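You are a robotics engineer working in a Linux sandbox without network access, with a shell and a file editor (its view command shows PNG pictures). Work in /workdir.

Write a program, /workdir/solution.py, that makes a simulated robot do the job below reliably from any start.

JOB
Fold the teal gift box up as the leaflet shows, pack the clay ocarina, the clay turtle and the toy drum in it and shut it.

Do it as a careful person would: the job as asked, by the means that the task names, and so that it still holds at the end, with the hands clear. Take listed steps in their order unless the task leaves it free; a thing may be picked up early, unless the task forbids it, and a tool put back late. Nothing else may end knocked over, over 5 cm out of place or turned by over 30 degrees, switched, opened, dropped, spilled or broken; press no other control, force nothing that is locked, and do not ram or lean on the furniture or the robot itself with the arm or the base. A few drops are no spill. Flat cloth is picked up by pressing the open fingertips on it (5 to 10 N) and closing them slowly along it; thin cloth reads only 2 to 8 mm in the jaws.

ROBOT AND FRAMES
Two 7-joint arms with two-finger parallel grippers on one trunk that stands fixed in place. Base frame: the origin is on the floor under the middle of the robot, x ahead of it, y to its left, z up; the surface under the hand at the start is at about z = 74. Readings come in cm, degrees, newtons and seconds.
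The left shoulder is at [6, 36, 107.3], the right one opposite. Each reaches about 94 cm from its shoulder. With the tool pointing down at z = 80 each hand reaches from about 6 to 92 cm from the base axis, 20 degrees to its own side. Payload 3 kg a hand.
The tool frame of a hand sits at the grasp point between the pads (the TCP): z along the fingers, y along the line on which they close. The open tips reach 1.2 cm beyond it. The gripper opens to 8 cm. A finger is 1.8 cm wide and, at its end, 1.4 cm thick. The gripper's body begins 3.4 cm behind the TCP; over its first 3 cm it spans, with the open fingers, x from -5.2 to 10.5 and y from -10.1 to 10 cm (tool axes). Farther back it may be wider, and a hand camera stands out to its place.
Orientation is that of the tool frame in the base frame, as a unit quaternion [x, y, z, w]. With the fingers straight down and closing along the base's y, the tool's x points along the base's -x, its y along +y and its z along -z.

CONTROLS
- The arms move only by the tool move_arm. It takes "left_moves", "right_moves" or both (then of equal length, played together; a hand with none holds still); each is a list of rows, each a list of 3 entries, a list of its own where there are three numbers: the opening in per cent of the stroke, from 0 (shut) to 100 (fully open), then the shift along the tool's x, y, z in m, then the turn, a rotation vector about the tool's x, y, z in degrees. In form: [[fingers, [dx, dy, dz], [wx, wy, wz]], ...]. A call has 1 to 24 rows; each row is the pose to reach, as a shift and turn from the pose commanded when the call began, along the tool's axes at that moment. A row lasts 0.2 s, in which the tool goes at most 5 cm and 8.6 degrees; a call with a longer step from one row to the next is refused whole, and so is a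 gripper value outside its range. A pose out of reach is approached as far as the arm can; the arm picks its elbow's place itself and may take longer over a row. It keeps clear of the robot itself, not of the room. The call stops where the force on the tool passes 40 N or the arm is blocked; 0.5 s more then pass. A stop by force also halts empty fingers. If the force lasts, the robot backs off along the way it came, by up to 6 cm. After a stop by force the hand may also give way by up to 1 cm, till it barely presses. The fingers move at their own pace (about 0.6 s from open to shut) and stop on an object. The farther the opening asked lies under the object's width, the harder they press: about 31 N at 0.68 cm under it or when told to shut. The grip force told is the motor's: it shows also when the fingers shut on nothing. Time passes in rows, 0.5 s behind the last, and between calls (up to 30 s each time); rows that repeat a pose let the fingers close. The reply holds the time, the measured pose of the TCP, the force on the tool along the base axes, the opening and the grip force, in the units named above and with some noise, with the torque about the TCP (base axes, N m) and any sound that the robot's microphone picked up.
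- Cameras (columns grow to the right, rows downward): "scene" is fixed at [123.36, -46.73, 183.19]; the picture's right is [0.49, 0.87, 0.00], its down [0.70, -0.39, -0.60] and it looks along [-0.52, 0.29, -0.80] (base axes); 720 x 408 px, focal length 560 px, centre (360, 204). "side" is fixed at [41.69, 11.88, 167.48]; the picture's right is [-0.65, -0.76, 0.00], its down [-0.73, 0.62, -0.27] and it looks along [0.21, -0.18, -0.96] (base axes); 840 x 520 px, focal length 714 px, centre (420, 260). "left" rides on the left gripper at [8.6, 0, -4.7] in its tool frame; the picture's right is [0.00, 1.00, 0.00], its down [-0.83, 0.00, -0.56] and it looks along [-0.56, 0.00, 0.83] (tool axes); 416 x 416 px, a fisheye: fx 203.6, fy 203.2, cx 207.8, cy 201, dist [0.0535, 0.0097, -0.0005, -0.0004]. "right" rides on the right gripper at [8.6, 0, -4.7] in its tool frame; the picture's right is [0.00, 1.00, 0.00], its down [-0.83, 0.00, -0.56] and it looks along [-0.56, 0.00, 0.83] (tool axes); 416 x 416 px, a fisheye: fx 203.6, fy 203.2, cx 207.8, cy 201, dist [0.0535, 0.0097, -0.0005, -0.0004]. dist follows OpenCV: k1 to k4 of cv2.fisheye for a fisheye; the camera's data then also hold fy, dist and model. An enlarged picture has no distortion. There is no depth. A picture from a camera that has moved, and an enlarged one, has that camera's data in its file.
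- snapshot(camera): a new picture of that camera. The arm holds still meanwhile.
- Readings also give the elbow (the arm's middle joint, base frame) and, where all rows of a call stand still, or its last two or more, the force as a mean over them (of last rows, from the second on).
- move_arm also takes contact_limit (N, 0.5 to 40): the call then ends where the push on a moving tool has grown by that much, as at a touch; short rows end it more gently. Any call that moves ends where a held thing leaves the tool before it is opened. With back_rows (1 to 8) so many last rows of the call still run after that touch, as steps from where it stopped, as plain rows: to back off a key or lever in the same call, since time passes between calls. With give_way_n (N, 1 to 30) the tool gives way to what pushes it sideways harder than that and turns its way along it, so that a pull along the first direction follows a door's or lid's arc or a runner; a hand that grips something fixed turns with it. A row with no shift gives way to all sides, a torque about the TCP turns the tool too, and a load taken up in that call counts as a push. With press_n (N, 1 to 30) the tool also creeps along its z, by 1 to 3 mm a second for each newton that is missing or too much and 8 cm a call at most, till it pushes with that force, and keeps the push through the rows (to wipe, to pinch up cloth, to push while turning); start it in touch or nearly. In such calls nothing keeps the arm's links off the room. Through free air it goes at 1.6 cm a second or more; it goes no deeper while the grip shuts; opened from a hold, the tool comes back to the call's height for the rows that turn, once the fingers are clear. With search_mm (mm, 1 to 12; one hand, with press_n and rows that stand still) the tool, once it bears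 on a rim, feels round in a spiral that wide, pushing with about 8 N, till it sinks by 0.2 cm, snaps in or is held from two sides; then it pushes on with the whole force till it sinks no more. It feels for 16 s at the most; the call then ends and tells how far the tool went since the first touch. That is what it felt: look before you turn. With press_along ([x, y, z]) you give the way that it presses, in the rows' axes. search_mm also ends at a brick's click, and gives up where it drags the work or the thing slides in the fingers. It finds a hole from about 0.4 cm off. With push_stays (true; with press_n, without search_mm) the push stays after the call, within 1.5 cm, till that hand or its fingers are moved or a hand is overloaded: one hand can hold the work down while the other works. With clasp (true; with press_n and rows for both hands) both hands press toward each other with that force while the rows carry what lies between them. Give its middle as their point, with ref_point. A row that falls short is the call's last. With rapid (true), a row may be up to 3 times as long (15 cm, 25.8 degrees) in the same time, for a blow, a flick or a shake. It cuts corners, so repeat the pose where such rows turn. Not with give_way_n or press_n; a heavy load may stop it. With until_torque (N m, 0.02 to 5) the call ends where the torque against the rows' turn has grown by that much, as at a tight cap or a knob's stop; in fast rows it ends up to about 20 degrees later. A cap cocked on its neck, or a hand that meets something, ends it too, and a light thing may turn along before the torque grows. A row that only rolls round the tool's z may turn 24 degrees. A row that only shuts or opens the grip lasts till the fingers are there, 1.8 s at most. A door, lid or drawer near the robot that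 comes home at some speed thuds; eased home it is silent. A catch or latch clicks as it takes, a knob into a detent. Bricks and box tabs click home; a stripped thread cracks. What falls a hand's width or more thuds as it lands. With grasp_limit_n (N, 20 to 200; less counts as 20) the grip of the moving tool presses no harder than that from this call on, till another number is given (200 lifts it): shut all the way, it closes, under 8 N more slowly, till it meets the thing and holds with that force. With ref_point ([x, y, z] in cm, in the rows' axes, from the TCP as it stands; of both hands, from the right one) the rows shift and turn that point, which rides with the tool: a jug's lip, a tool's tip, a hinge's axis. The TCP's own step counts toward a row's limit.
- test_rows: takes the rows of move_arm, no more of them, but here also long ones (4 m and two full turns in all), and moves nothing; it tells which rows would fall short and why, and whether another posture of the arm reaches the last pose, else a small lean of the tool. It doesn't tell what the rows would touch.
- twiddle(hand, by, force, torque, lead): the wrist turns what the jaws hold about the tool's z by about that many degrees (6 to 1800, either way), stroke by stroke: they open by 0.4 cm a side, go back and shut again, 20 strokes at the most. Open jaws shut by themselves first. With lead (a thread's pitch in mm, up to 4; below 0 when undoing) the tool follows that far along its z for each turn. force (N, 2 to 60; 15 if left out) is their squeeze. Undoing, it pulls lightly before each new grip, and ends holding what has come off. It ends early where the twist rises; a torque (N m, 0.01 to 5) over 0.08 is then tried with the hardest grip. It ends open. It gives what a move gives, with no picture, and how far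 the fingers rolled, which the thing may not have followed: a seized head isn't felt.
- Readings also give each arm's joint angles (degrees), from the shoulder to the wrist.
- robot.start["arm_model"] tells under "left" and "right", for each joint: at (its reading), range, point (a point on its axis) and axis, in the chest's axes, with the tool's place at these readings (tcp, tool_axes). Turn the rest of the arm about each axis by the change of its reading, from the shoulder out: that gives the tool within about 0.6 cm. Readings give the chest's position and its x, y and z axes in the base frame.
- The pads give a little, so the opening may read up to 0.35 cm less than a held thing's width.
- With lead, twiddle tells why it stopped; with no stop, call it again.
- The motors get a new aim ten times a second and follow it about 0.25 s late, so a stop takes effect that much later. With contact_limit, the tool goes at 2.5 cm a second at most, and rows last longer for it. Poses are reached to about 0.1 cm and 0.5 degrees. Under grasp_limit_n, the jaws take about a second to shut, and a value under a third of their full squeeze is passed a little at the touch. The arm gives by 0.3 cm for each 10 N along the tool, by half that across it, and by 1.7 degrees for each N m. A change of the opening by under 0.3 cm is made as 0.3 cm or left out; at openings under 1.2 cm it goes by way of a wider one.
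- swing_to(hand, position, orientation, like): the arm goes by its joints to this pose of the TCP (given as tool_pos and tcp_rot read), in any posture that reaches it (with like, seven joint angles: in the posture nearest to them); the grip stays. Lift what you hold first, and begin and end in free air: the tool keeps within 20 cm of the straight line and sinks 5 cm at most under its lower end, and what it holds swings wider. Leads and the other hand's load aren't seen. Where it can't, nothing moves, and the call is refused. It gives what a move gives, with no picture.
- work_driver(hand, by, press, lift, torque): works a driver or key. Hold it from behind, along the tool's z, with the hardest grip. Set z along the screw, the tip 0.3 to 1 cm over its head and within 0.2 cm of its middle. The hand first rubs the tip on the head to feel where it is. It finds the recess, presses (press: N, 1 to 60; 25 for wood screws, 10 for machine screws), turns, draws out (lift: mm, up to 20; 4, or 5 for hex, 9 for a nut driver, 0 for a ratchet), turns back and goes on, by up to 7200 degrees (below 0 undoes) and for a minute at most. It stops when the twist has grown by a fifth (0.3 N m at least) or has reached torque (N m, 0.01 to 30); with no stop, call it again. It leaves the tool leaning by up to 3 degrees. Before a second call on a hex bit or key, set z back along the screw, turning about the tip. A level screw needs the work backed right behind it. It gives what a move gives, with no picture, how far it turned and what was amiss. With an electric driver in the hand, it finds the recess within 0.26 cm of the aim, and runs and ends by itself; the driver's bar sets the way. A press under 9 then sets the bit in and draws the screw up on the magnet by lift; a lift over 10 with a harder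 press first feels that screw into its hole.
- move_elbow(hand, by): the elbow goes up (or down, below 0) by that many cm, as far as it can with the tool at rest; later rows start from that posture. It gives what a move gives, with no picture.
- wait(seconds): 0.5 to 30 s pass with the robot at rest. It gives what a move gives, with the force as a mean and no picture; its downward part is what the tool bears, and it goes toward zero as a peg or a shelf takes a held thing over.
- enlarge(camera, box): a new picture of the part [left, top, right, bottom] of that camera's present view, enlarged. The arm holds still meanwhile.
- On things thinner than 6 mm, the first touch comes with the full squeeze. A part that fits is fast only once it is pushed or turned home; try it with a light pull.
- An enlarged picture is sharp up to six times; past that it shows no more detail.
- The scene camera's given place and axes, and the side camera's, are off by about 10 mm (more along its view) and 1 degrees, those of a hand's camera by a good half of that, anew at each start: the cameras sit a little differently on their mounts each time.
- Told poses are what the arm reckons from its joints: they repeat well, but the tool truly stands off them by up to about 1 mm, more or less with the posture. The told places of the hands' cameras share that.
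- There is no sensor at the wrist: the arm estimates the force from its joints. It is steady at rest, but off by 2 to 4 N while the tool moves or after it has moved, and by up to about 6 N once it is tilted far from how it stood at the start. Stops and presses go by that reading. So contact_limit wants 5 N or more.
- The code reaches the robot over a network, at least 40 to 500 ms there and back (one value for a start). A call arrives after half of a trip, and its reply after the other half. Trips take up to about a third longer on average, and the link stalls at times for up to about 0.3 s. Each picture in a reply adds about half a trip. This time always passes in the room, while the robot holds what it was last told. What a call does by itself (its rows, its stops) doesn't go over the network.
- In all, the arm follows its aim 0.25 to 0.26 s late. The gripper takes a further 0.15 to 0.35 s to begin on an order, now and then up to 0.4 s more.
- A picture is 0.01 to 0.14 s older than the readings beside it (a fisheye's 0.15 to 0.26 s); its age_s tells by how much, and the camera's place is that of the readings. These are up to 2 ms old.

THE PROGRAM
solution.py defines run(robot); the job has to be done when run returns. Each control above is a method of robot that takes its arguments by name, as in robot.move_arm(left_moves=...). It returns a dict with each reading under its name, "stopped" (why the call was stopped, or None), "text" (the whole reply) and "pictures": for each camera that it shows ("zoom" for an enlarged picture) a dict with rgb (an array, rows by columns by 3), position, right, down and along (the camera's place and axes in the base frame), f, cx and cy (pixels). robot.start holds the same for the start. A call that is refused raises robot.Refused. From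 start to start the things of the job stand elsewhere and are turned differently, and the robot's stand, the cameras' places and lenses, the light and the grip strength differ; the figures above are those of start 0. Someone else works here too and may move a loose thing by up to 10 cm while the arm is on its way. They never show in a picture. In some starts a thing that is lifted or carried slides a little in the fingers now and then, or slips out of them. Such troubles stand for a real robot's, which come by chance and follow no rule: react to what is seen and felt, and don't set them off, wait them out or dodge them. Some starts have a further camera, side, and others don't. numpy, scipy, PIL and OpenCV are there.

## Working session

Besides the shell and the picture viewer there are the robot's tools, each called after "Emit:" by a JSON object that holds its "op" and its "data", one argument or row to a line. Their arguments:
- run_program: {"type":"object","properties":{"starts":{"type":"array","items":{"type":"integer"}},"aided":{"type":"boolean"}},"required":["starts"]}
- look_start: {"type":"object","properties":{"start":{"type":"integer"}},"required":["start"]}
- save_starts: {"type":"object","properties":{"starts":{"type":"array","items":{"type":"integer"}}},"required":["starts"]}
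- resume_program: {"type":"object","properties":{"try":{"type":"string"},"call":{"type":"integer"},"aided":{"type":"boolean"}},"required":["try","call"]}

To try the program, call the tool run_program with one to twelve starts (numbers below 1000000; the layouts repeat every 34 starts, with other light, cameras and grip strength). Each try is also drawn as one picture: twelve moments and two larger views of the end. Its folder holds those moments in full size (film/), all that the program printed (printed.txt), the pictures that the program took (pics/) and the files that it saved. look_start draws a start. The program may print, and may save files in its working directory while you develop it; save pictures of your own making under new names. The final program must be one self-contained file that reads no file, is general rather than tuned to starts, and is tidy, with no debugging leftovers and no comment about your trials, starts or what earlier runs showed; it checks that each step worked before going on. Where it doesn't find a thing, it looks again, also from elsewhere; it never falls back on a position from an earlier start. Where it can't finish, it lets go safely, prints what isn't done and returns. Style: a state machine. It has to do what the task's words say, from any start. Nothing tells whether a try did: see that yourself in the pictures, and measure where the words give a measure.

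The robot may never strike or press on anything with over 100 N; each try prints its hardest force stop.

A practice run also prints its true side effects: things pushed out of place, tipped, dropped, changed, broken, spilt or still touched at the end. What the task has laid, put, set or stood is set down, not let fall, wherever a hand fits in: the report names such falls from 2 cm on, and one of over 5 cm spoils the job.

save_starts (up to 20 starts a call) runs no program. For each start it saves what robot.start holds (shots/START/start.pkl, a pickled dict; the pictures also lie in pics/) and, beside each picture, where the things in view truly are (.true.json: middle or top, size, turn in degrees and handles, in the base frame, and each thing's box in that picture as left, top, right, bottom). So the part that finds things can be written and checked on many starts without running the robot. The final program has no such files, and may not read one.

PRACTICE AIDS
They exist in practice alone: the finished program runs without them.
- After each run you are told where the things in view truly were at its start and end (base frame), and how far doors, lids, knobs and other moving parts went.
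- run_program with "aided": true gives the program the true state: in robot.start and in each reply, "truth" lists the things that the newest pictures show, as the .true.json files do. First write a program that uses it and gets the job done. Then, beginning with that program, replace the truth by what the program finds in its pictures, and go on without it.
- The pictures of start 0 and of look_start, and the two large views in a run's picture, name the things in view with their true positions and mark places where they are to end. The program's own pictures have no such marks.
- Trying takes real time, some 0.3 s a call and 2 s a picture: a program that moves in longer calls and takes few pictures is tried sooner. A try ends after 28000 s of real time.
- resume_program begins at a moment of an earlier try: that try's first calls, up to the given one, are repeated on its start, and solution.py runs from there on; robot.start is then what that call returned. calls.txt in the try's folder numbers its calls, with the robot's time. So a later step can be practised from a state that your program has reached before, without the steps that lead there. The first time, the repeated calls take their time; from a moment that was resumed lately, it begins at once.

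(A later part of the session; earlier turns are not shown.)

Emit:
{"op": "run_program", "data": {
  "starts": [53,54,55,56,62,65,66,70,72,92,94,101],
  "aided": true
}}

```text
start 53: the program ran to its end; ended at 49 s after 35 calls; force stops 4, the hardest at 82 N; side effects: none; picture: runs/079_start53/film.png
truly, at the start (base frame, cm): teal gift box middle [60.6, -15.6, 74.1], turned 65.0 degrees; clay ocarina middle [74.8, 1.7, 75.1], turned 136.0 degrees; teal gift box inside top [60.5, -15.6, 74.3], turned 65.0 degrees; clay turtle middle [56.4, 7.9, 75.1], turned 87.0 degrees; toy drum middle [48.9, 7.9, 75.1], turned -38.0 degrees; leaflet middle [58.5, 22.9, 87.3], turned 0.0 degrees; teal gift box left side middle [56.3, -24.9, 74.1], turned to -0.0 degrees (shut 90.0, open 0.0); teal gift box left front ear middle [65.1, -29.0, 74.1], turned to -0.0 degrees (shut 90.0, open 0.0); teal gift box left back ear middle [47.5, -20.8, 74.1], turned to 0.0 degrees (shut 90.0, open 0.0); teal gift box front wall middle [69.4, -19.8, 74.1], turned to -0.0 degrees (shut 90.0, open 0.0); teal gift box right lid wing middle [47.1, 0.8, 74.1], turned to 0.0 degrees (shut 90.0, open 0.0); teal gift box right back ear middle [56.2, -2.3, 74.1], turned to 0.0 degrees (shut 90.0, open 0.0); teal gift box wall top middle [72.0, -21.0, 74.1], turned to -0.0 degrees (shut 90.0, open 0.0); teal gift box back wall middle [51.8, -11.5, 74.1], turned to -0.0 degrees (shut 90.0, open 0.0); teal gift box inner wall middle [74.6, -22.2, 74.1], turned to -0.0 degrees (shut 90.0, open 0.0); teal gift box left lid wing middle [39.3, -15.7, 74.1], turned to 0.0 degrees (shut 90.0, open 0.0)
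truly, at the end (base frame, cm): teal gift box middle [60.6, -15.6, 74.2], turned 65.0 degrees; clay ocarina middle [75.0, 2.2, 75.1], turned 136.0 degrees; teal gift box inside top [60.4, -15.6, 74.3], turned 65.0 degrees; clay turtle middle [56.4, 7.9, 75.1], turned 87.0 degrees; toy drum middle [49.6, 7.3, 75.1], turned -36.0 degrees; leaflet middle [59.7, -7.5, 77.4], turned 0.0 degrees; teal gift box right side middle [65.0, -6.4, 74.2], turned to 0.0 degrees (shut 90.0, open 0.0); teal gift box left side middle [56.2, -24.9, 74.2], turned to -0.2 degrees (shut 90.0, open 0.0); teal gift box left back ear middle [47.5, -20.7, 74.2], turned to -0.1 degrees (shut 90.0, open 0.0); teal gift box right back ear middle [56.2, -2.3, 74.2], turned to 0.0 degrees (shut 90.0, open 0.0); teal gift box right front ear middle [73.8, -10.6, 74.2], turned to 0.0 degrees (shut 90.0, open 0.0); teal gift box left front ear middle [65.0, -29.0, 74.2], turned to 0.0 degrees (shut 90.0, open 0.0); teal gift box back wall middle [51.8, -11.5, 74.2], turned to -0.0 degrees (shut 90.0, open 0.0); teal gift box front wall middle [69.4, -19.8, 74.2], turned to 0.0 degrees (shut 90.0, open 0.0); teal gift box left lid wing middle [39.3, -15.6, 74.2], turned to -0.3 degrees (shut 90.0, open 0.0); teal gift box right lid wing middle [47.1, 0.9, 74.2], turned to 0.0 degrees (shut 90.0, open 0.0)
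truly, parts that move: teal gift box left side turns from 90 (shut) to 0 (open) degrees: -0 at the start, -0.2 to -0 on the way, -0.2 at the end; teal gift box left front ear turns from 90 (shut) to 0 (open) degrees: -0 at the start, -0 to -0 on the way, 0 at the end; teal gift box left back ear turns from 90 (shut) to 0 (open) degrees: 0 at the start, -0.2 to 0.1 on the way, -0.1 at the end; teal gift box front wall turns from 90 (shut) to 0 (open) degrees: -0 at the start, -0 to -0 on the way, 0 at the end; teal gift box right lid wing turns from 90 (shut) to 0 (open) degrees: 0 at the start, 0 to 0 on the way, 0 at the end; teal gift box right back ear turns from 90 (shut) to 0 (open) degrees: 0 at the start, 0 to 0 on the way, 0 at the end; teal gift box wall top turns from 90 (shut) to 0 (open) degrees: -0 at the start, -0 to -0 on the way, 0 at the end; teal gift box back wall turns from 90 (shut) to 0 (open) degrees: -0 at the start, -0.1 to -0 on the way, -0 at the end
Trouble with place: stopped in row 13 (left hand): the force on the tool passed its limit at 55 N (the readings are from after the stop); the commanded pose is now the measured one
Trouble with place: stopped in row 6 (left hand): the force on the tool passed its limit at 78 N (the readings are from after the stop); the commanded pose is now the measured one
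Trouble with place: stopped in row 6 (left hand): the force on the tool passed its limit at 82 N (the readings are from after the stop); the commanded pose is now the measured one
Trouble with place: stopped in row 5 (left hand): the force on the tool passed its limit at 55 N (the readings are from after the stop); the commanded pose is now the measured one
Not done: place, sides, ears, front wall, inner wall, tabs, back wall, wings, pack, shut

start 54: the program ran to its end; ended at 968 s after 453 calls; force stops 0; side effects: none; picture: runs/079_start54/film.png
truly, at the start (base frame, cm): teal gift box middle [67.9, -8.4, 74.1], turned 81.0 degrees; clay ocarina middle [89.1, 12.5, 75.1], turned 118.0 degrees; teal gift box inside top [67.7, -8.4, 74.3], turned 81.0 degrees; clay turtle middle [66.8, 12.0, 75.1], turned -58.0 degrees; toy drum middle [51.6, 13.0, 75.1], turned 153.0 degrees; leaflet middle [62.4, 29.2, 87.3], turned -4.0 degrees; teal gift box left lid wing middle [47.5, -14.5, 74.1], turned to 0.0 degrees (shut 90.0, open 0.0); teal gift box left back ear middle [56.8, -17.1, 74.1], turned to 0.0 degrees (shut 90.0, open 0.0); teal gift box lid middle [49.2, -5.6, 74.1], turned to 0.0 degrees (shut 90.0, open 0.0); teal gift box back wall middle [58.3, -7.0, 74.1], turned to -0.0 degrees (shut 90.0, open 0.0); teal gift box lid flap middle [40.5, -4.2, 74.1], turned to 0.0 degrees (shut 90.0, open 0.0); teal gift box left side middle [66.3, -18.5, 74.1], turned to -0.0 degrees (shut 90.0, open 0.0); teal gift box right back ear middle [59.9, 3.1, 74.1], turned to 0.0 degrees (shut 90.0, open 0.0); teal gift box right lid wing middle [50.2, 3.5, 74.1], turned to 0.0 degrees (shut 90.0, open 0.0); teal gift box right side middle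 [69.4, 1.7, 74.1], turned to -0.0 degrees (shut 90.0, open 0.0); teal gift box left front ear middle [76.0, -20.0, 74.1], turned to -0.0 degrees (shut 90.0, open 0.0)
truly, at the end (base frame, cm): teal gift box middle [60.0, -1.7, 74.1], turned 89.0 degrees; clay ocarina middle [58.2, -4.3, 75.4], turned -120.0 degrees; teal gift box inside top [59.8, -1.7, 74.3], turned 89.0 degrees; clay turtle middle [58.1, 2.2, 75.4], turned 141.0 degrees; toy drum middle [63.0, -1.1, 75.4], turned -111.0 degrees; teal gift box left lid wing middle [59.4, -8.8, 77.0], turned to 92.8 degrees (shut 90.0, open 0.0); teal gift box right lid wing middle [59.6, 5.4, 77.0], turned to 93.1 degrees (shut 90.0, open 0.0); teal gift box left side middle [59.9, -9.4, 76.7], turned to 90.0 degrees (shut 90.0, open 0.0); teal gift box right side middle [60.1, 5.9, 76.7], turned to 90.0 degrees (shut 90.0, open 0.0); leaflet middle [64.3, 31.4, 87.3], turned -6.0 degrees; teal gift box lid middle [59.3, -1.7, 79.0], turned to 94.7 degrees (shut 90.0, open 0.0); teal gift box right back ear middle [53.2, 3.2, 76.7], turned to 89.5 degrees (shut 90.0, open 0.0); teal gift box wall top middle [66.8, -1.8, 79.3], turned to 85.6 degrees (shut 90.0, open 0.0); teal gift box left back ear middle [53.1, -6.4, 76.7], turned to 89.5 degrees (shut 90.0, open 0.0); teal gift box left front ear middle [66.7, -6.5, 76.7], turned to 89.6 degrees (shut 90.0, open 0.0); teal gift box right front ear middle [66.9, 2.9, 76.7], turned to 89.6 degrees (shut 90.0, open 0.0)
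truly, parts that move: teal gift box left lid wing turns from 90 (shut) to 0 (open) degrees: 0 at the start, 0 to 171.1 on the way, 92.8 at the end; teal gift box left back ear turns from 90 (shut) to 0 (open) degrees: 0 at the start, -45.8 to 164.8 on the way, 89.5 at the end; teal gift box lid turns from 90 (shut) to 0 (open) degrees: 0 at the start, -0.7 to 94.7 on the way, 94.7 at the end; teal gift box back wall turns from 90 (shut) to 0 (open) degrees: -0 at the start, -0.9 to 90.5 on the way, 86.6 at the end; teal gift box lid flap turns from 90 (shut) to 0 (open) degrees: 0 at the start, 0 to 103.9 on the way, 85 at the end; teal gift box left side turns from 90 (shut) to 0 (open) degrees: -0 at the start, -0 to 152.1 on the way, 90 at the end; teal gift box right back ear turns from 90 (shut) to 0 (open) degrees: 0 at the start, -44.6 to 162.3 on the way, 89.5 at the end; teal gift box right lid wing turns from 90 (shut) to 0 (open) degrees: 0 at the start, 0 to 171 on the way, 93.1 at the end
Trouble with pack: stopped in row 6 (left hand): the arm was blocked (forearm on something outside); the commanded pose is now the measured one
Trouble with pack: stopped in row 6 (left hand): the arm was blocked (forearm on something outside); the commanded pose is now the measured one
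Trouble with pack: stopped in row 6 (left hand): the arm was blocked (forearm on something outside); the commanded pose is now the measured one
Trouble with pack: stopped in row 6 (left hand): the arm was blocked (forearm on something outside); the commanded pose is now the measured one
Trouble with pack: stopped in row 6 (left hand): the arm was blocked (forearm on something outside); the commanded pose is now the measured one
The box is folded, packed and shut.

start 55: the program ran to its end; ended at 863 s after 376 calls; force stops 0; side effects: none; picture: runs/079_start55/film.png
truly, at the start (base frame, cm): teal gift box middle [59.7, -3.4, 74.1], turned 96.0 degrees; clay ocarina middle [77.4, 12.1, 75.1], turned -88.0 degrees; teal gift box inside top [59.6, -3.5, 74.3], turned 96.0 degrees; clay turtle middle [66.6, 15.2, 75.1], turned 84.0 degrees; toy drum middle [46.2, 11.9, 75.1], turned -163.0 degrees; teal gift box left back ear middle [51.1, -14.6, 74.1], turned to 0.0 degrees (shut 90.0, open 0.0); teal gift box left lid wing middle [41.5, -14.5, 74.1], turned to 0.0 degrees (shut 90.0, open 0.0); teal gift box left side middle [60.8, -13.6, 74.1], turned to -0.0 degrees (shut 90.0, open 0.0); teal gift box back wall middle [50.1, -4.4, 74.1], turned to -0.0 degrees (shut 90.0, open 0.0); teal gift box lid middle [40.9, -5.4, 74.1], turned to -0.0 degrees (shut 90.0, open 0.0); teal gift box left front ear middle [70.5, -12.6, 74.1], turned to -0.0 degrees (shut 90.0, open 0.0); leaflet middle [68.9, 33.4, 87.3], turned -4.0 degrees; teal gift box lid flap middle [32.2, -6.3, 74.1], turned to -0.0 degrees (shut 90.0, open 0.0); teal gift box right back ear middle [49.1, 5.7, 74.1], turned to 0.0 degrees (shut 90.0, open 0.0); teal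 gift box front wall middle [69.4, -2.4, 74.1], turned to -0.0 degrees (shut 90.0, open 0.0); teal gift box right lid wing middle [39.7, 3.7, 74.1], turned to 0.0 degrees (shut 90.0, open 0.0)
truly, at the end (base frame, cm): teal gift box middle [59.6, -2.8, 74.1], turned 89.0 degrees; clay ocarina middle [58.1, -6.0, 75.4], turned -94.0 degrees; teal gift box inside top [59.4, -2.8, 74.3], turned 89.0 degrees; clay turtle middle [58.1, 0.5, 75.4], turned 88.0 degrees; toy drum middle [62.8, -2.9, 75.4], turned -62.0 degrees; teal gift box right lid wing middle [59.3, 4.3, 77.0], turned to 93.6 degrees (shut 90.0, open 0.0); teal gift box left lid wing middle [59.0, -9.8, 77.0], turned to 93.5 degrees (shut 90.0, open 0.0); teal gift box right side middle [59.7, 4.9, 76.7], turned to 90.4 degrees (shut 90.0, open 0.0); teal gift box left side middle [59.4, -10.4, 76.7], turned to 90.2 degrees (shut 90.0, open 0.0); teal gift box lid middle [58.9, -2.7, 79.0], turned to 94.7 degrees (shut 90.0, open 0.0); teal gift box right back ear middle [52.8, 2.2, 76.7], turned to 89.5 degrees (shut 90.0, open 0.0); teal gift box wall top middle [66.4, -2.9, 79.3], turned to 84.6 degrees (shut 90.0, open 0.0); teal gift box left back ear middle [52.6, -7.4, 76.7], turned to 89.5 degrees (shut 90.0, open 0.0); teal gift box right front ear middle [66.5, 1.8, 76.7], turned to 89.6 degrees (shut 90.0, open 0.0); teal gift box left front ear middle [66.3, -7.6, 76.7], turned to 89.6 degrees (shut 90.0, open 0.0); teal gift box back wall middle [52.3, -2.6, 76.7], turned to 87.7 degrees (shut 90.0, open 0.0)
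truly, parts that move: teal gift box left back ear turns from 90 (shut) to 0 (open) degrees: 0 at the start, -43.8 to 164.1 on the way, 89.5 at the end; teal gift box left lid wing turns from 90 (shut) to 0 (open) degrees: 0 at the start, 0 to 171.3 on the way, 93.5 at the end; teal gift box left side turns from 90 (shut) to 0 (open) degrees: -0 at the start, -0 to 151.5 on the way, 90.2 at the end; teal gift box back wall turns from 90 (shut) to 0 (open) degrees: -0 at the start, -0.9 to 90.5 on the way, 87.7 at the end; teal gift box lid turns from 90 (shut) to 0 (open) degrees: -0 at the start, -0.7 to 94.7 on the way, 94.7 at the end; teal gift box left front ear turns from 90 (shut) to 0 (open) degrees: -0 at the start, -43.8 to 162.9 on the way, 89.6 at the end; teal gift box lid flap turns from 90 (shut) to 0 (open) degrees: -0 at the start, -0.1 to 118.8 on the way, 85 at the end; teal gift box right back ear turns from 90 (shut) to 0 (open) degrees: 0 at the start, -46.4 to 163.3 on the way, 89.5 at the end
The box is folded, packed and shut.

start 56: the program ran to its end; ended at 947 s after 383 calls; force stops 0; side effects: gift turtle was dropped, not set down; clay turtle was let fall 6 cm into its place; picture: runs/079_start56/film.png
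truly, at the start (base frame, cm): teal gift box middle [69.8, -14.3, 74.1], turned 92.0 degrees; clay ocarina middle [83.7, 5.3, 75.1], turned 147.0 degrees; teal gift box inside top [69.7, -14.3, 74.3], turned 92.0 degrees; clay turtle middle [61.6, 4.7, 75.1], turned 1.0 degrees; toy drum middle [44.4, 2.0, 75.1], turned 168.0 degrees; leaflet middle [55.9, 23.6, 87.3], turned -2.0 degrees; teal gift box left lid wing middle [50.8, -24.0, 74.1], turned to 0.0 degrees (shut 90.0, open 0.0); teal gift box lid flap middle [42.2, -15.1, 74.1], turned to 0.0 degrees (shut 90.0, open 0.0); teal gift box lid middle [50.9, -14.8, 74.1], turned to 0.0 degrees (shut 90.0, open 0.0); teal gift box left back ear middle [60.4, -24.8, 74.1], turned to 0.0 degrees (shut 90.0, open 0.0); teal gift box back wall middle [60.1, -14.6, 74.1], turned to -0.0 degrees (shut 90.0, open 0.0); teal gift box right lid wing middle [50.4, -5.7, 74.1], turned to 0.0 degrees (shut 90.0, open 0.0); teal gift box left side middle [70.1, -24.5, 74.1], turned to -0.0 degrees (shut 90.0, open 0.0); teal gift box right back ear middle [59.9, -4.4, 74.1], turned to 0.0 degrees (shut 90.0, open 0.0); teal gift box right side middle [69.6, -4.1, 74.1], turned to -0.0 degrees (shut 90.0, open 0.0); teal gift box right front ear middle [79.3, -3.9, 74.1], turned to -0.0 degrees (shut 90.0, open 0.0)
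truly, at the end (base frame, cm): teal gift box middle [58.5, -4.8, 74.1], turned 90.0 degrees; clay ocarina middle [57.3, -7.7, 75.4], turned -99.0 degrees; teal gift box inside top [58.3, -4.8, 74.3], turned 90.0 degrees; clay turtle middle [56.5, -2.7, 75.4], turned -116.0 degrees; toy drum middle [61.2, -3.2, 75.4], turned 69.0 degrees; leaflet middle [55.9, 23.6, 87.3], turned -2.0 degrees; teal gift box right lid wing middle [58.0, 2.3, 77.0], turned to 93.3 degrees (shut 90.0, open 0.0); teal gift box left lid wing middle [58.0, -11.9, 77.0], turned to 94.1 degrees (shut 90.0, open 0.0); teal gift box right side middle [58.5, 2.8, 76.7], turned to 89.7 degrees (shut 90.0, open 0.0); teal gift box left side middle [58.5, -12.4, 76.7], turned to 90.9 degrees (shut 90.0, open 0.0); teal gift box lid middle [57.8, -4.8, 78.9], turned to 95.1 degrees (shut 90.0, open 0.0); teal gift box right back ear middle [51.6, 0.0, 76.7], turned to 89.7 degrees (shut 90.0, open 0.0); teal gift box wall top middle [65.3, -4.8, 79.3], turned to 85.4 degrees (shut 90.0, open 0.0); teal gift box left back ear middle [51.6, -9.6, 76.7], turned to 89.5 degrees (shut 90.0, open 0.0); teal gift box right front ear middle [65.3, -0.1, 76.7], turned to 89.6 degrees (shut 90.0, open 0.0); teal gift box left front ear middle [65.3, -9.5, 76.7], turned to 89.6 degrees (shut 90.0, open 0.0)
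truly, parts that move: teal gift box left lid wing turns from 90 (shut) to 0 (open) degrees: 0 at the start, 0 to 171.5 on the way, 94.1 at the end; teal gift box lid flap turns from 90 (shut) to 0 (open) degrees: 0 at the start, 0 to 102 on the way, 84.6 at the end; teal gift box lid turns from 90 (shut) to 0 (open) degrees: 0 at the start, -0.8 to 95.1 on the way, 95.1 at the end; teal gift box left back ear turns from 90 (shut) to 0 (open) degrees: 0 at the start, -48.4 to 163.9 on the way, 89.5 at the end; teal gift box back wall turns from 90 (shut) to 0 (open) degrees: -0 at the start, -1.1 to 90.5 on the way, 87.7 at the end; teal gift box right lid wing turns from 90 (shut) to 0 (open) degrees: 0 at the start, 0 to 171.1 on the way, 93.3 at the end; teal gift box left side turns from 90 (shut) to 0 (open) degrees: -0 at the start, -0 to 152.8 on the way, 90.9 at the end; teal gift box right back ear turns from 90 (shut) to 0 (open) degrees: 0 at the start, -41.4 to 164.2 on the way, 89.7 at the end
Trouble with pack: the clay turtle has slipped out
The box is folded, packed and shut.

start 62: the program ran to its end; ended at 834 s after 368 calls; force stops 0; side effects: none; picture: runs/079_start62/film.png
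truly, at the start (base frame, cm): teal gift box middle [51.3, -6.4, 74.1], turned 100.0 degrees; clay ocarina middle [70.5, 10.4, 75.1], turned 43.0 degrees; teal gift box inside top [51.2, -6.4, 74.3], turned 100.0 degrees; clay turtle middle [57.8, 12.5, 75.1], turned -5.0 degrees; toy drum middle [43.2, 11.3, 75.1], turned 152.0 degrees; leaflet middle [58.2, 30.3, 87.3], turned 0.0 degrees; teal gift box left side middle [53.1, -16.5, 74.1], turned to -0.0 degrees (shut 90.0, open 0.0); teal gift box left back ear middle [43.5, -18.1, 74.1], turned to 0.0 degrees (shut 90.0, open 0.0); teal gift box left front ear middle [62.7, -14.8, 74.1], turned to -0.0 degrees (shut 90.0, open 0.0); teal gift box back wall middle [41.8, -8.0, 74.1], turned to -0.0 degrees (shut 90.0, open 0.0); teal gift box front wall middle [60.9, -4.8, 74.1], turned to -0.0 degrees (shut 90.0, open 0.0); teal gift box left lid wing middle [33.9, -18.6, 74.1], turned to 0.0 degrees (shut 90.0, open 0.0); teal gift box wall top middle [63.8, -4.3, 74.1], turned to -0.0 degrees (shut 90.0, open 0.0); teal gift box lid middle [32.7, -9.6, 74.1], turned to -0.0 degrees (shut 90.0, open 0.0); teal gift box inner wall middle [66.6, -3.8, 74.1], turned to -0.0 degrees (shut 90.0, open 0.0); teal gift box right side middle [49.6, 3.7, 74.1], turned to -0.0 degrees (shut 90.0, open 0.0)
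truly, at the end (base frame, cm): teal gift box middle [58.2, -4.7, 74.1], turned 91.0 degrees; clay ocarina middle [56.5, -7.8, 75.4], turned 91.0 degrees; teal gift box inside top [58.0, -4.7, 74.3], turned 91.0 degrees; clay turtle middle [56.7, -2.4, 75.4], turned -56.0 degrees; toy drum middle [61.1, -4.9, 75.4], turned -136.0 degrees; teal gift box right lid wing middle [57.6, 2.4, 77.0], turned to 93.4 degrees (shut 90.0, open 0.0); teal gift box right side middle [58.1, 3.0, 76.7], turned to 90.0 degrees (shut 90.0, open 0.0); teal gift box left lid wing middle [57.7, -11.8, 77.0], turned to 93.2 degrees (shut 90.0, open 0.0); teal gift box left side middle [58.2, -12.3, 76.7], turned to 91.1 degrees (shut 90.0, open 0.0); teal gift box lid middle [57.5, -4.7, 78.9], turned to 95.1 degrees (shut 90.0, open 0.0); leaflet middle [58.2, 30.3, 87.3], turned 0.0 degrees; teal gift box wall top middle [65.0, -4.6, 79.3], turned to 85.6 degrees (shut 90.0, open 0.0); teal gift box right back ear middle [51.3, 0.0, 76.7], turned to 89.5 degrees (shut 90.0, open 0.0); teal gift box right front ear middle [65.0, 0.1, 76.7], turned to 89.6 degrees (shut 90.0, open 0.0); teal gift box left back ear middle [51.4, -9.5, 76.6], turned to 89.5 degrees (shut 90.0, open 0.0); teal gift box left front ear middle [65.0, -9.3, 76.6], turned to 89.6 degrees (shut 90.0, open 0.0)
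truly, parts that move: teal gift box left side turns from 90 (shut) to 0 (open) degrees: -0 at the start, -0 to 151.8 on the way, 91.1 at the end; teal gift box left back ear turns from 90 (shut) to 0 (open) degrees: 0 at the start, -45.2 to 165.1 on the way, 89.5 at the end; teal gift box left front ear turns from 90 (shut) to 0 (open) degrees: -0 at the start, -45.2 to 163.1 on the way, 89.6 at the end; teal gift box back wall turns from 90 (shut) to 0 (open) degrees: -0 at the start, -0.1 to 90.5 on the way, 86.7 at the end; teal gift box front wall turns from 90 (shut) to 0 (open) degrees: -0 at the start, -0 to 90.5 on the way, 89.5 at the end; teal gift box left lid wing turns from 90 (shut) to 0 (open) degrees: 0 at the start, 0 to 171.3 on the way, 93.2 at the end; teal gift box wall top turns from 90 (shut) to 0 (open) degrees: -0 at the start, -0 to 98.4 on the way, 85.6 at the end; teal gift box lid turns from 90 (shut) to 0 (open) degrees: -0 at the start, -0.7 to 95.1 on the way, 95.1 at the end
The box is folded, packed and shut.

start 65: the program ran to its end; ended at 492 s after 207 calls; force stops 0; side effects: none; picture: runs/079_start65/film.png
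truly, at the start (base frame, cm): teal gift box middle [62.8, -20.4, 74.1], turned 65.0 degrees; clay ocarina middle [61.3, 0.1, 75.1], turned 56.0 degrees; teal gift box inside top [62.6, -20.3, 74.3], turned 65.0 degrees; clay turtle middle [80.0, 6.8, 75.1], turned 36.0 degrees; toy drum middle [70.8, 5.7, 75.1], turned -16.0 degrees; leaflet middle [61.0, 25.0, 87.3], turned 1.0 degrees; teal gift box left back ear middle [49.7, -25.6, 74.1], turned to 0.0 degrees (shut 90.0, open 0.0); teal gift box right lid wing middle [49.1, -4.1, 74.1], turned to 0.0 degrees (shut 90.0, open 0.0); teal gift box left side middle [58.5, -29.7, 74.1], turned to -0.0 degrees (shut 90.0, open 0.0); teal gift box back wall middle [53.9, -16.3, 74.1], turned to -0.0 degrees (shut 90.0, open 0.0); teal gift box right back ear middle [58.2, -7.1, 74.1], turned to 0.0 degrees (shut 90.0, open 0.0); teal gift box left lid wing middle [41.5, -20.7, 74.1], turned to 0.0 degrees (shut 90.0, open 0.0); teal gift box lid middle [45.6, -12.5, 74.1], turned to 0.0 degrees (shut 90.0, open 0.0); teal gift box left front ear middle [67.4, -33.7, 74.1], turned to -0.0 degrees (shut 90.0, open 0.0); teal gift box front wall middle [71.6, -24.4, 74.1], turned to -0.0 degrees (shut 90.0, open 0.0); teal gift box right side middle [67.0, -11.1, 74.1], turned to -0.0 degrees (shut 90.0, open 0.0)
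truly, at the end (base frame, cm): teal gift box middle [55.7, -14.5, 74.2], turned 90.0 degrees; clay ocarina middle [61.3, 0.1, 75.1], turned 56.0 degrees; teal gift box inside top [55.5, -14.5, 74.3], turned 90.0 degrees; clay turtle middle [80.0, 6.8, 75.1], turned 36.0 degrees; toy drum middle [70.8, 5.7, 75.1], turned -16.0 degrees; teal gift box left back ear middle [47.7, -20.4, 77.3], turned to 65.0 degrees (shut 90.0, open 0.0); teal gift box right back ear middle [47.7, -9.1, 77.0], turned to 65.7 degrees (shut 90.0, open 0.0); teal gift box left side middle [55.7, -22.9, 76.6], turned to 73.6 degrees (shut 90.0, open 0.0); teal gift box right side middle [55.7, -6.5, 76.7], turned to 82.2 degrees (shut 90.0, open 0.0); teal gift box left lid wing middle [36.5, -23.7, 74.2], turned to 0.0 degrees (shut 90.0, open 0.0); teal gift box right lid wing middle [36.4, -5.4, 74.2], turned to 0.1 degrees (shut 90.0, open 0.0); teal gift box back wall middle [46.0, -14.5, 74.2], turned to -0.0 degrees (shut 90.0, open 0.0); teal gift box left front ear middle [62.8, -20.1, 77.4], turned to 85.1 degrees (shut 90.0, open 0.0); teal gift box lid middle [36.8, -14.6, 74.1], turned to 0.0 degrees (shut 90.0, open 0.0); teal gift box right front ear middle [62.7, -9.4, 77.1], turned to 85.9 degrees (shut 90.0, open 0.0); teal gift box inner wall middle [67.4, -14.5, 80.5], turned to 2.8 degrees (shut 90.0, open 0.0)
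truly, parts that move: teal gift box left back ear turns from 90 (shut) to 0 (open) degrees: 0 at the start, -40.3 to 161.2 on the way, 65 at the end; teal gift box right lid wing turns from 90 (shut) to 0 (open) degrees: 0 at the start, 0 to 0.1 on the way, 0.1 at the end; teal gift box left side turns from 90 (shut) to 0 (open) degrees: -0 at the start, -0 to 150.7 on the way, 73.6 at the end; teal gift box back wall turns from 90 (shut) to 0 (open) degrees: -0 at the start, -0.5 to 2.7 on the way, -0 at the end; teal gift box right back ear turns from 90 (shut) to 0 (open) degrees: 0 at the start, -38.8 to 158.3 on the way, 65.7 at the end; teal gift box left lid wing turns from 90 (shut) to 0 (open) degrees: 0 at the start, 0 to 0 on the way, 0 at the end; teal gift box lid turns from 90 (shut) to 0 (open) degrees: 0 at the start, 0 to 0 on the way, 0 at the end; teal gift box left front ear turns from 90 (shut) to 0 (open) degrees: -0 at the start, -40.3 to 160.3 on the way, 85.1 at the end
Trouble with inner wall: the left hand slipped off the ears
Trouble with inner wall: the left hand slipped off the ears
Trouble with inner wall: the left hand slipped off the ears
Trouble with inner wall: the left hand slipped off the ears
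Trouble with inner wall: the left hand slipped off the ears
Trouble with inner wall: the left hand slipped off the ears

start 66: the program ran to its end; ended at 941 s after 391 calls; force stops 1, the hardest at 40 N; side effects: none; picture: runs/079_start66/film.png
truly, at the start (base frame, cm): teal gift box middle [62.4, -11.9, 74.1], turned 68.0 degrees; clay ocarina middle [53.5, 12.7, 75.1], turned -72.0 degrees; teal gift box inside top [62.2, -11.8, 74.3], turned 68.0 degrees; clay turtle middle [72.9, 5.3, 75.1], turned -174.0 degrees; toy drum middle [60.9, 13.1, 75.1], turned -83.0 degrees; leaflet middle [60.5, 28.2, 87.3], turned 2.0 degrees; teal gift box left back ear middle [49.6, -17.7, 74.1], turned to 0.0 degrees (shut 90.0, open 0.0); teal gift box left lid wing middle [41.1, -13.1, 74.1], turned to 0.0 degrees (shut 90.0, open 0.0); teal gift box back wall middle [53.4, -8.2, 74.1], turned to -0.0 degrees (shut 90.0, open 0.0); teal gift box left side middle [58.5, -21.3, 74.1], turned to -0.0 degrees (shut 90.0, open 0.0); teal gift box lid middle [44.9, -4.7, 74.1], turned to 0.0 degrees (shut 90.0, open 0.0); teal gift box right back ear middle [57.3, 1.2, 74.1], turned to 0.0 degrees (shut 90.0, open 0.0); teal gift box left front ear middle [67.5, -25.0, 74.1], turned to -0.0 degrees (shut 90.0, open 0.0); teal gift box lid flap middle [36.8, -1.4, 74.1], turned to 0.0 degrees (shut 90.0, open 0.0); teal gift box right lid wing middle [48.0, 3.8, 74.1], turned to 0.0 degrees (shut 90.0, open 0.0); teal gift box front wall middle [71.4, -15.6, 74.1], turned to -0.0 degrees (shut 90.0, open 0.0)
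truly, at the end (base frame, cm): teal gift box middle [59.7, -2.7, 74.1], turned 90.0 degrees; clay ocarina middle [58.3, -5.7, 75.4], turned -108.0 degrees; teal gift box inside top [59.5, -2.7, 74.3], turned 90.0 degrees; clay turtle middle [58.7, 1.3, 75.4], turned 53.0 degrees; toy drum middle [62.7, -1.6, 75.4], turned -155.0 degrees; leaflet middle [60.5, 28.2, 87.3], turned 2.0 degrees; teal gift box right lid wing middle [59.2, 4.4, 77.0], turned to 93.8 degrees (shut 90.0, open 0.0); teal gift box left lid wing middle [59.2, -9.8, 77.0], turned to 93.4 degrees (shut 90.0, open 0.0); teal gift box right side middle [59.7, 4.9, 76.7], turned to 91.4 degrees (shut 90.0, open 0.0); teal gift box left side middle [59.7, -10.3, 76.7], turned to 90.8 degrees (shut 90.0, open 0.0); teal gift box lid middle [59.0, -2.7, 79.0], turned to 94.7 degrees (shut 90.0, open 0.0); teal gift box right back ear middle [52.9, 2.1, 76.6], turned to 89.5 degrees (shut 90.0, open 0.0); teal gift box wall top middle [66.6, -2.7, 79.3], turned to 85.9 degrees (shut 90.0, open 0.0); teal gift box left back ear middle [52.9, -7.4, 76.7], turned to 89.5 degrees (shut 90.0, open 0.0); teal gift box right front ear middle [66.6, 2.0, 76.6], turned to 89.6 degrees (shut 90.0, open 0.0); teal gift box left front ear middle [66.5, -7.4, 76.7], turned to 89.6 degrees (shut 90.0, open 0.0)
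truly, parts that move: teal gift box left back ear turns from 90 (shut) to 0 (open) degrees: 0 at the start, -43.3 to 164.9 on the way, 89.5 at the end; teal gift box left lid wing turns from 90 (shut) to 0 (open) degrees: 0 at the start, 0 to 171.3 on the way, 93.4 at the end; teal gift box back wall turns from 90 (shut) to 0 (open) degrees: -0 at the start, -0.2 to 90.5 on the way, 86.6 at the end; teal gift box left side turns from 90 (shut) to 0 (open) degrees: -0 at the start, -0 to 151.3 on the way, 90.8 at the end; teal gift box lid turns from 90 (shut) to 0 (open) degrees: 0 at the start, -0.8 to 94.7 on the way, 94.7 at the end; teal gift box right back ear turns from 90 (shut) to 0 (open) degrees: 0 at the start, -40 to 165.2 on the way, 89.5 at the end; teal gift box left front ear turns from 90 (shut) to 0 (open) degrees: -0 at the start, -43.3 to 163.9 on the way, 89.6 at the end; teal gift box lid flap turns from 90 (shut) to 0 (open) degrees: 0 at the start, 0 to 104.6 on the way, 85 at the end
Trouble with wings: stopped in row 4 (left hand): the force on the tool passed its limit at 40 N (the readings are from after the stop); the commanded pose is now the measured one
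The box is folded, packed and shut.

start 70: the program ran to its end; ended at 903 s after 385 calls; force stops 0; side effects: none; picture: runs/079_start70/film.png
truly, at the start (base frame, cm): teal gift box middle [59.5, -3.9, 74.1], turned 91.0 degrees; clay ocarina middle [64.4, 14.5, 75.1], turned -19.0 degrees; teal gift box inside top [59.3, -3.9, 74.3], turned 91.0 degrees; clay turtle middle [65.9, 21.5, 75.1], turned 170.0 degrees; toy drum middle [43.8, 14.4, 75.1], turned 152.0 degrees; leaflet middle [59.8, 38.0, 87.3], turned 5.0 degrees; teal gift box left side middle [59.7, -14.1, 74.1], turned to -0.0 degrees (shut 90.0, open 0.0); teal gift box left back ear middle [50.0, -14.4, 74.1], turned to 0.0 degrees (shut 90.0, open 0.0); teal gift box back wall middle [49.7, -4.2, 74.1], turned to -0.0 degrees (shut 90.0, open 0.0); teal gift box left lid wing middle [40.5, -13.5, 74.1], turned to 0.0 degrees (shut 90.0, open 0.0); teal gift box left front ear middle [69.5, -13.9, 74.1], turned to -0.0 degrees (shut 90.0, open 0.0); teal gift box lid middle [40.5, -4.4, 74.1], turned to 0.0 degrees (shut 90.0, open 0.0); teal gift box front wall middle [69.2, -3.7, 74.1], turned to -0.0 degrees (shut 90.0, open 0.0); teal gift box right side middle [59.2, 6.3, 74.1], turned to -0.0 degrees (shut 90.0, open 0.0); teal gift box right back ear middle [49.5, 6.0, 74.1], turned to 0.0 degrees (shut 90.0, open 0.0); teal gift box wall top middle [72.1, -3.6, 74.1], turned to -0.0 degrees (shut 90.0, open 0.0)
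truly, at the end (base frame, cm): teal gift box middle [59.6, -2.9, 74.1], turned 89.0 degrees; clay ocarina middle [57.8, -6.6, 75.4], turned -43.0 degrees; teal gift box inside top [59.5, -2.9, 74.3], turned 89.0 degrees; clay turtle middle [57.7, 0.4, 75.4], turned 121.0 degrees; toy drum middle [63.1, -3.6, 75.4], turned 110.0 degrees; teal gift box right lid wing middle [59.3, 4.2, 77.1], turned to 93.1 degrees (shut 90.0, open 0.0); teal gift box right side middle [59.8, 4.7, 76.7], turned to 91.4 degrees (shut 90.0, open 0.0); teal gift box left lid wing middle [59.0, -10.0, 77.1], turned to 93.7 degrees (shut 90.0, open 0.0); teal gift box left side middle [59.5, -10.5, 76.7], turned to 91.1 degrees (shut 90.0, open 0.0); teal gift box lid middle [58.9, -2.9, 79.0], turned to 94.5 degrees (shut 90.0, open 0.0); teal gift box right back ear middle [52.9, 1.9, 76.6], turned to 89.5 degrees (shut 90.0, open 0.0); teal gift box wall top middle [66.5, -3.1, 79.3], turned to 81.4 degrees (shut 90.0, open 0.0); teal gift box left back ear middle [52.7, -7.5, 76.6], turned to 89.5 degrees (shut 90.0, open 0.0); teal gift box right front ear middle [66.6, 1.6, 76.6], turned to 89.6 degrees (shut 90.0, open 0.0); teal gift box left front ear middle [66.4, -7.7, 76.6], turned to 89.6 degrees (shut 90.0, open 0.0); teal gift box back wall middle [52.4, -2.8, 76.7], turned to 87.7 degrees (shut 90.0, open 0.0)
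truly, parts that move: teal gift box left side turns from 90 (shut) to 0 (open) degrees: -0 at the start, -8.5 to 152.6 on the way, 91.1 at the end; teal gift box left back ear turns from 90 (shut) to 0 (open) degrees: 0 at the start, -47.9 to 164.3 on the way, 89.5 at the end; teal gift box back wall turns from 90 (shut) to 0 (open) degrees: -0 at the start, -0.6 to 90.5 on the way, 87.7 at the end; teal gift box left lid wing turns from 90 (shut) to 0 (open) degrees: 0 at the start, 0 to 171.8 on the way, 93.7 at the end; teal gift box left front ear turns from 90 (shut) to 0 (open) degrees: -0 at the start, -48 to 163.7 on the way, 89.6 at the end; teal gift box lid turns from 90 (shut) to 0 (open) degrees: 0 at the start, -0.7 to 94.5 on the way, 94.5 at the end; teal gift box front wall turns from 90 (shut) to 0 (open) degrees: -0 at the start, -0 to 90.5 on the way, 89.5 at the end; teal gift box right side turns from 90 (shut) to 0 (open) degrees: -0 at the start, -0 to 151.8 on the way, 91.4 at the end
The box is folded, packed and shut.

start 72: the program ran to its end; ended at 899 s after 372 calls; force stops 0; side effects: none; picture: runs/079_start72/film.png
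truly, at the start (base frame, cm): teal gift box middle [68.2, -17.6, 74.1], turned 110.0 degrees; clay ocarina middle [81.9, 5.6, 75.1], turned 27.0 degrees; teal gift box inside top [68.0, -17.7, 74.3], turned 110.0 degrees; clay turtle middle [66.3, 3.2, 75.1], turned 109.0 degrees; toy drum middle [51.9, 2.4, 75.1], turned 13.0 degrees; leaflet middle [63.7, 20.2, 87.3], turned -1.0 degrees; teal gift box left back ear middle [62.5, -30.5, 74.1], turned to 0.0 degrees (shut 90.0, open 0.0); teal gift box back wall middle [59.0, -20.9, 74.1], turned to -0.0 degrees (shut 90.0, open 0.0); teal gift box left lid wing middle [53.1, -32.7, 74.1], turned to 0.0 degrees (shut 90.0, open 0.0); teal gift box left side middle [71.6, -27.3, 74.1], turned to -0.0 degrees (shut 90.0, open 0.0); teal gift box lid middle [50.3, -24.0, 74.1], turned to 0.0 degrees (shut 90.0, open 0.0); teal gift box right back ear middle [55.6, -11.3, 74.1], turned to 0.0 degrees (shut 90.0, open 0.0); teal gift box left front ear middle [80.8, -24.0, 74.1], turned to -0.0 degrees (shut 90.0, open 0.0); teal gift box lid flap middle [42.1, -26.9, 74.1], turned to 0.0 degrees (shut 90.0, open 0.0); teal gift box right lid wing middle [47.0, -15.5, 74.1], turned to 0.0 degrees (shut 90.0, open 0.0); teal gift box right side middle [64.8, -8.0, 74.1], turned to -0.0 degrees (shut 90.0, open 0.0)
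truly, at the end (base frame, cm): teal gift box middle [57.1, -7.4, 74.1], turned 88.0 degrees; clay ocarina middle [55.4, -10.8, 75.4], turned 75.0 degrees; teal gift box inside top [57.0, -7.4, 74.3], turned 88.0 degrees; clay turtle middle [55.3, -3.7, 75.4], turned 107.0 degrees; toy drum middle [60.0, -8.0, 75.4], turned 90.0 degrees; leaflet middle [63.7, 20.2, 87.3], turned -1.0 degrees; teal gift box right lid wing middle [56.8, -0.3, 77.0], turned to 93.4 degrees (shut 90.0, open 0.0); teal gift box right side middle [57.3, 0.2, 76.7], turned to 90.7 degrees (shut 90.0, open 0.0); teal gift box left lid wing middle [56.5, -14.5, 77.0], turned to 93.9 degrees (shut 90.0, open 0.0); teal gift box left side middle [56.9, -15.0, 76.7], turned to 91.0 degrees (shut 90.0, open 0.0); teal gift box lid middle [56.4, -7.4, 78.9], turned to 95.1 degrees (shut 90.0, open 0.0); teal gift box right back ear middle [50.4, -2.5, 76.7], turned to 89.5 degrees (shut 90.0, open 0.0); teal gift box wall top middle [64.0, -7.6, 79.3], turned to 81.4 degrees (shut 90.0, open 0.0); teal gift box left back ear middle [50.2, -12.0, 76.7], turned to 89.5 degrees (shut 90.0, open 0.0); teal gift box left front ear middle [63.8, -12.3, 76.7], turned to 89.6 degrees (shut 90.0, open 0.0); teal gift box right front ear middle [64.1, -2.9, 76.7], turned to 89.6 degrees (shut 90.0, open 0.0)
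truly, parts that move: teal gift box left back ear turns from 90 (shut) to 0 (open) degrees: 0 at the start, -48.1 to 164 on the way, 89.5 at the end; teal gift box back wall turns from 90 (shut) to 0 (open) degrees: -0 at the start, -0.5 to 90.5 on the way, 87.7 at the end; teal gift box left lid wing turns from 90 (shut) to 0 (open) degrees: 0 at the start, 0 to 171.8 on the way, 93.9 at the end; teal gift box left side turns from 90 (shut) to 0 (open) degrees: -0 at the start, -0 to 152.7 on the way, 91 at the end; teal gift box lid turns from 90 (shut) to 0 (open) degrees: 0 at the start, -0.7 to 95.1 on the way, 95.1 at the end; teal gift box right back ear turns from 90 (shut) to 0 (open) degrees: 0 at the start, -41.5 to 162.5 on the way, 89.5 at the end; teal gift box left front ear turns from 90 (shut) to 0 (open) degrees: -0 at the start, -48.2 to 164.5 on the way, 89.6 at the end; teal gift box lid flap turns from 90 (shut) to 0 (open) degrees: 0 at the start, 0 to 107.3 on the way, 84.6 at the end
The box is folded, packed and shut.

start 92: the program ran to its end; ended at 868 s after 401 calls; force stops 0; side effects: none; picture: runs/079_start92/film.png
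truly, at the start (base frame, cm): teal gift box middle [55.5, -0.3, 74.1], turned -121.0 degrees; clay ocarina middle [59.2, 21.1, 75.1], turned -24.0 degrees; teal gift box inside top [55.6, -0.4, 74.3], turned -121.0 degrees; clay turtle middle [67.2, 21.3, 75.1], turned -17.0 degrees; toy drum middle [49.6, 23.4, 75.1], turned 70.0 degrees; leaflet middle [53.0, 39.5, 87.3], turned -3.0 degrees; teal gift box right side middle [50.2, -9.1, 74.1], turned to -0.0 degrees (shut 90.0, open 0.0); teal gift box right front ear middle [41.9, -4.1, 74.1], turned to -0.0 degrees (shut 90.0, open 0.0); teal gift box front wall middle [47.1, 4.7, 74.1], turned to -0.0 degrees (shut 90.0, open 0.0); teal gift box wall top middle [44.7, 6.2, 74.1], turned to -0.0 degrees (shut 90.0, open 0.0); teal gift box inner wall middle [42.2, 7.6, 74.1], turned to 0.0 degrees (shut 90.0, open 0.0); teal gift box right back ear middle [58.5, -14.1, 74.1], turned to 0.0 degrees (shut 90.0, open 0.0); teal gift box back wall middle [63.8, -5.3, 74.1], turned to -0.0 degrees (shut 90.0, open 0.0); teal gift box left side middle [60.7, 8.4, 74.1], turned to -0.0 degrees (shut 90.0, open 0.0); teal gift box left front ear middle [52.4, 13.4, 74.1], turned to -0.0 degrees (shut 90.0, open 0.0); teal gift box left back ear middle [69.0, 3.4, 74.1], turned to 0.0 degrees (shut 90.0, open 0.0)
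truly, at the end (base frame, cm): teal gift box middle [56.7, -5.0, 74.1], turned 88.0 degrees; clay ocarina middle [55.3, -1.7, 75.4], turned 108.0 degrees; teal gift box inside top [56.5, -5.0, 74.3], turned 88.0 degrees; clay turtle middle [54.9, -7.3, 75.4], turned 109.0 degrees; toy drum middle [60.3, -5.4, 75.4], turned 13.0 degrees; teal gift box right lid wing middle [56.4, 2.2, 77.0], turned to 92.9 degrees (shut 90.0, open 0.0); teal gift box right side middle [56.9, 2.7, 76.7], turned to 89.7 degrees (shut 90.0, open 0.0); teal gift box left lid wing middle [56.0, -12.0, 77.0], turned to 93.1 degrees (shut 90.0, open 0.0); teal gift box left side middle [56.5, -12.5, 76.7], turned to 91.5 degrees (shut 90.0, open 0.0); teal gift box lid middle [56.0, -4.9, 78.9], turned to 95.1 degrees (shut 90.0, open 0.0); teal gift box right back ear middle [50.0, 0.0, 76.7], turned to 89.5 degrees (shut 90.0, open 0.0); teal gift box wall top middle [63.6, -5.2, 79.3], turned to 88.8 degrees (shut 90.0, open 0.0); teal gift box right front ear middle [63.7, -0.4, 76.7], turned to 89.6 degrees (shut 90.0, open 0.0); teal gift box left back ear middle [49.7, -9.5, 76.6], turned to 89.5 degrees (shut 90.0, open 0.0); teal gift box left front ear middle [63.4, -9.8, 76.6], turned to 89.6 degrees (shut 90.0, open 0.0); teal gift box back wall middle [49.4, -4.8, 76.7], turned to 87.7 degrees (shut 90.0, open 0.0)
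truly, parts that move: teal gift box right side turns from 90 (shut) to 0 (open) degrees: -0 at the start, -11.9 to 154.3 on the way, 89.7 at the end; teal gift box right front ear turns from 90 (shut) to 0 (open) degrees: -0 at the start, -54.2 to 164.8 on the way, 89.6 at the end; teal gift box front wall turns from 90 (shut) to 0 (open) degrees: -0 at the start, -0.1 to 90.6 on the way, 89.4 at the end; teal gift box wall top turns from 90 (shut) to 0 (open) degrees: -0 at the start, -0 to 97.5 on the way, 88.8 at the end; teal gift box inner wall turns from 90 (shut) to 0 (open) degrees: 0 at the start, -0.4 to 105.4 on the way, 90.4 at the end; teal gift box right back ear turns from 90 (shut) to 0 (open) degrees: 0 at the start, -54.1 to 165.6 on the way, 89.5 at the end; teal gift box back wall turns from 90 (shut) to 0 (open) degrees: -0 at the start, -0.5 to 90.5 on the way, 87.7 at the end; teal gift box left side turns from 90 (shut) to 0 (open) degrees: -0 at the start, -0 to 152.6 on the way, 91.5 at the end
The box is folded, packed and shut.

start 94: the program ran to its end; ended at 839 s after 405 calls; force stops 0; side effects: none; picture: runs/079_start94/film.png
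truly, at the start (base frame, cm): teal gift box middle [69.2, -2.0, 74.1], turned 93.0 degrees; clay ocarina middle [89.9, 13.2, 75.1], turned 107.0 degrees; teal gift box inside top [69.0, -2.0, 74.3], turned 93.0 degrees; clay turtle middle [64.6, 16.7, 75.1], turned 131.0 degrees; toy drum middle [56.0, 17.5, 75.1], turned -102.0 degrees; leaflet middle [65.0, 32.3, 87.3], turned 0.0 degrees; teal gift box left lid wing middle [50.4, -12.0, 74.1], turned to 0.0 degrees (shut 90.0, open 0.0); teal gift box left back ear middle [60.0, -12.7, 74.1], turned to 0.0 degrees (shut 90.0, open 0.0); teal gift box lid middle [50.3, -2.9, 74.1], turned to 0.0 degrees (shut 90.0, open 0.0); teal gift box back wall middle [59.5, -2.5, 74.1], turned to -0.0 degrees (shut 90.0, open 0.0); teal gift box left side middle [69.7, -12.2, 74.1], turned to -0.0 degrees (shut 90.0, open 0.0); teal gift box lid flap middle [41.5, -3.3, 74.1], turned to 0.0 degrees (shut 90.0, open 0.0); teal gift box right lid wing middle [49.5, 6.2, 74.1], turned to 0.0 degrees (shut 90.0, open 0.0); teal gift box right back ear middle [59.0, 7.7, 74.1], turned to 0.0 degrees (shut 90.0, open 0.0); teal gift box left front ear middle [79.4, -11.7, 74.1], turned to -0.0 degrees (shut 90.0, open 0.0); teal gift box right side middle [68.7, 8.2, 74.1], turned to -0.0 degrees (shut 90.0, open 0.0)
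truly, at the end (base frame, cm): teal gift box middle [61.0, 0.7, 74.1], turned 89.0 degrees; clay ocarina middle [59.4, -2.1, 75.4], turned -133.0 degrees; teal gift box inside top [60.9, 0.7, 74.3], turned 89.0 degrees; clay turtle middle [59.2, 4.2, 75.4], turned 112.0 degrees; toy drum middle [63.4, 0.5, 75.4], turned -44.0 degrees; leaflet middle [65.5, 32.6, 87.3], turned 0.0 degrees; teal gift box right lid wing middle [60.7, 7.8, 77.0], turned to 92.3 degrees (shut 90.0, open 0.0); teal gift box left lid wing middle [60.4, -6.4, 77.0], turned to 92.7 degrees (shut 90.0, open 0.0); teal gift box right side middle [61.2, 8.3, 76.7], turned to 90.3 degrees (shut 90.0, open 0.0); teal gift box left side middle [60.9, -7.0, 76.7], turned to 90.5 degrees (shut 90.0, open 0.0); teal gift box lid middle [60.3, 0.7, 78.9], turned to 95.0 degrees (shut 90.0, open 0.0); teal gift box right back ear middle [54.3, 5.6, 76.7], turned to 89.5 degrees (shut 90.0, open 0.0); teal gift box wall top middle [67.9, 0.6, 79.3], turned to 85.0 degrees (shut 90.0, open 0.0); teal gift box left back ear middle [54.1, -4.0, 76.7], turned to 89.5 degrees (shut 90.0, open 0.0); teal gift box right front ear middle [68.0, 5.3, 76.7], turned to 89.6 degrees (shut 90.0, open 0.0); teal gift box left front ear middle [67.8, -4.1, 76.7], turned to 89.6 degrees (shut 90.0, open 0.0)
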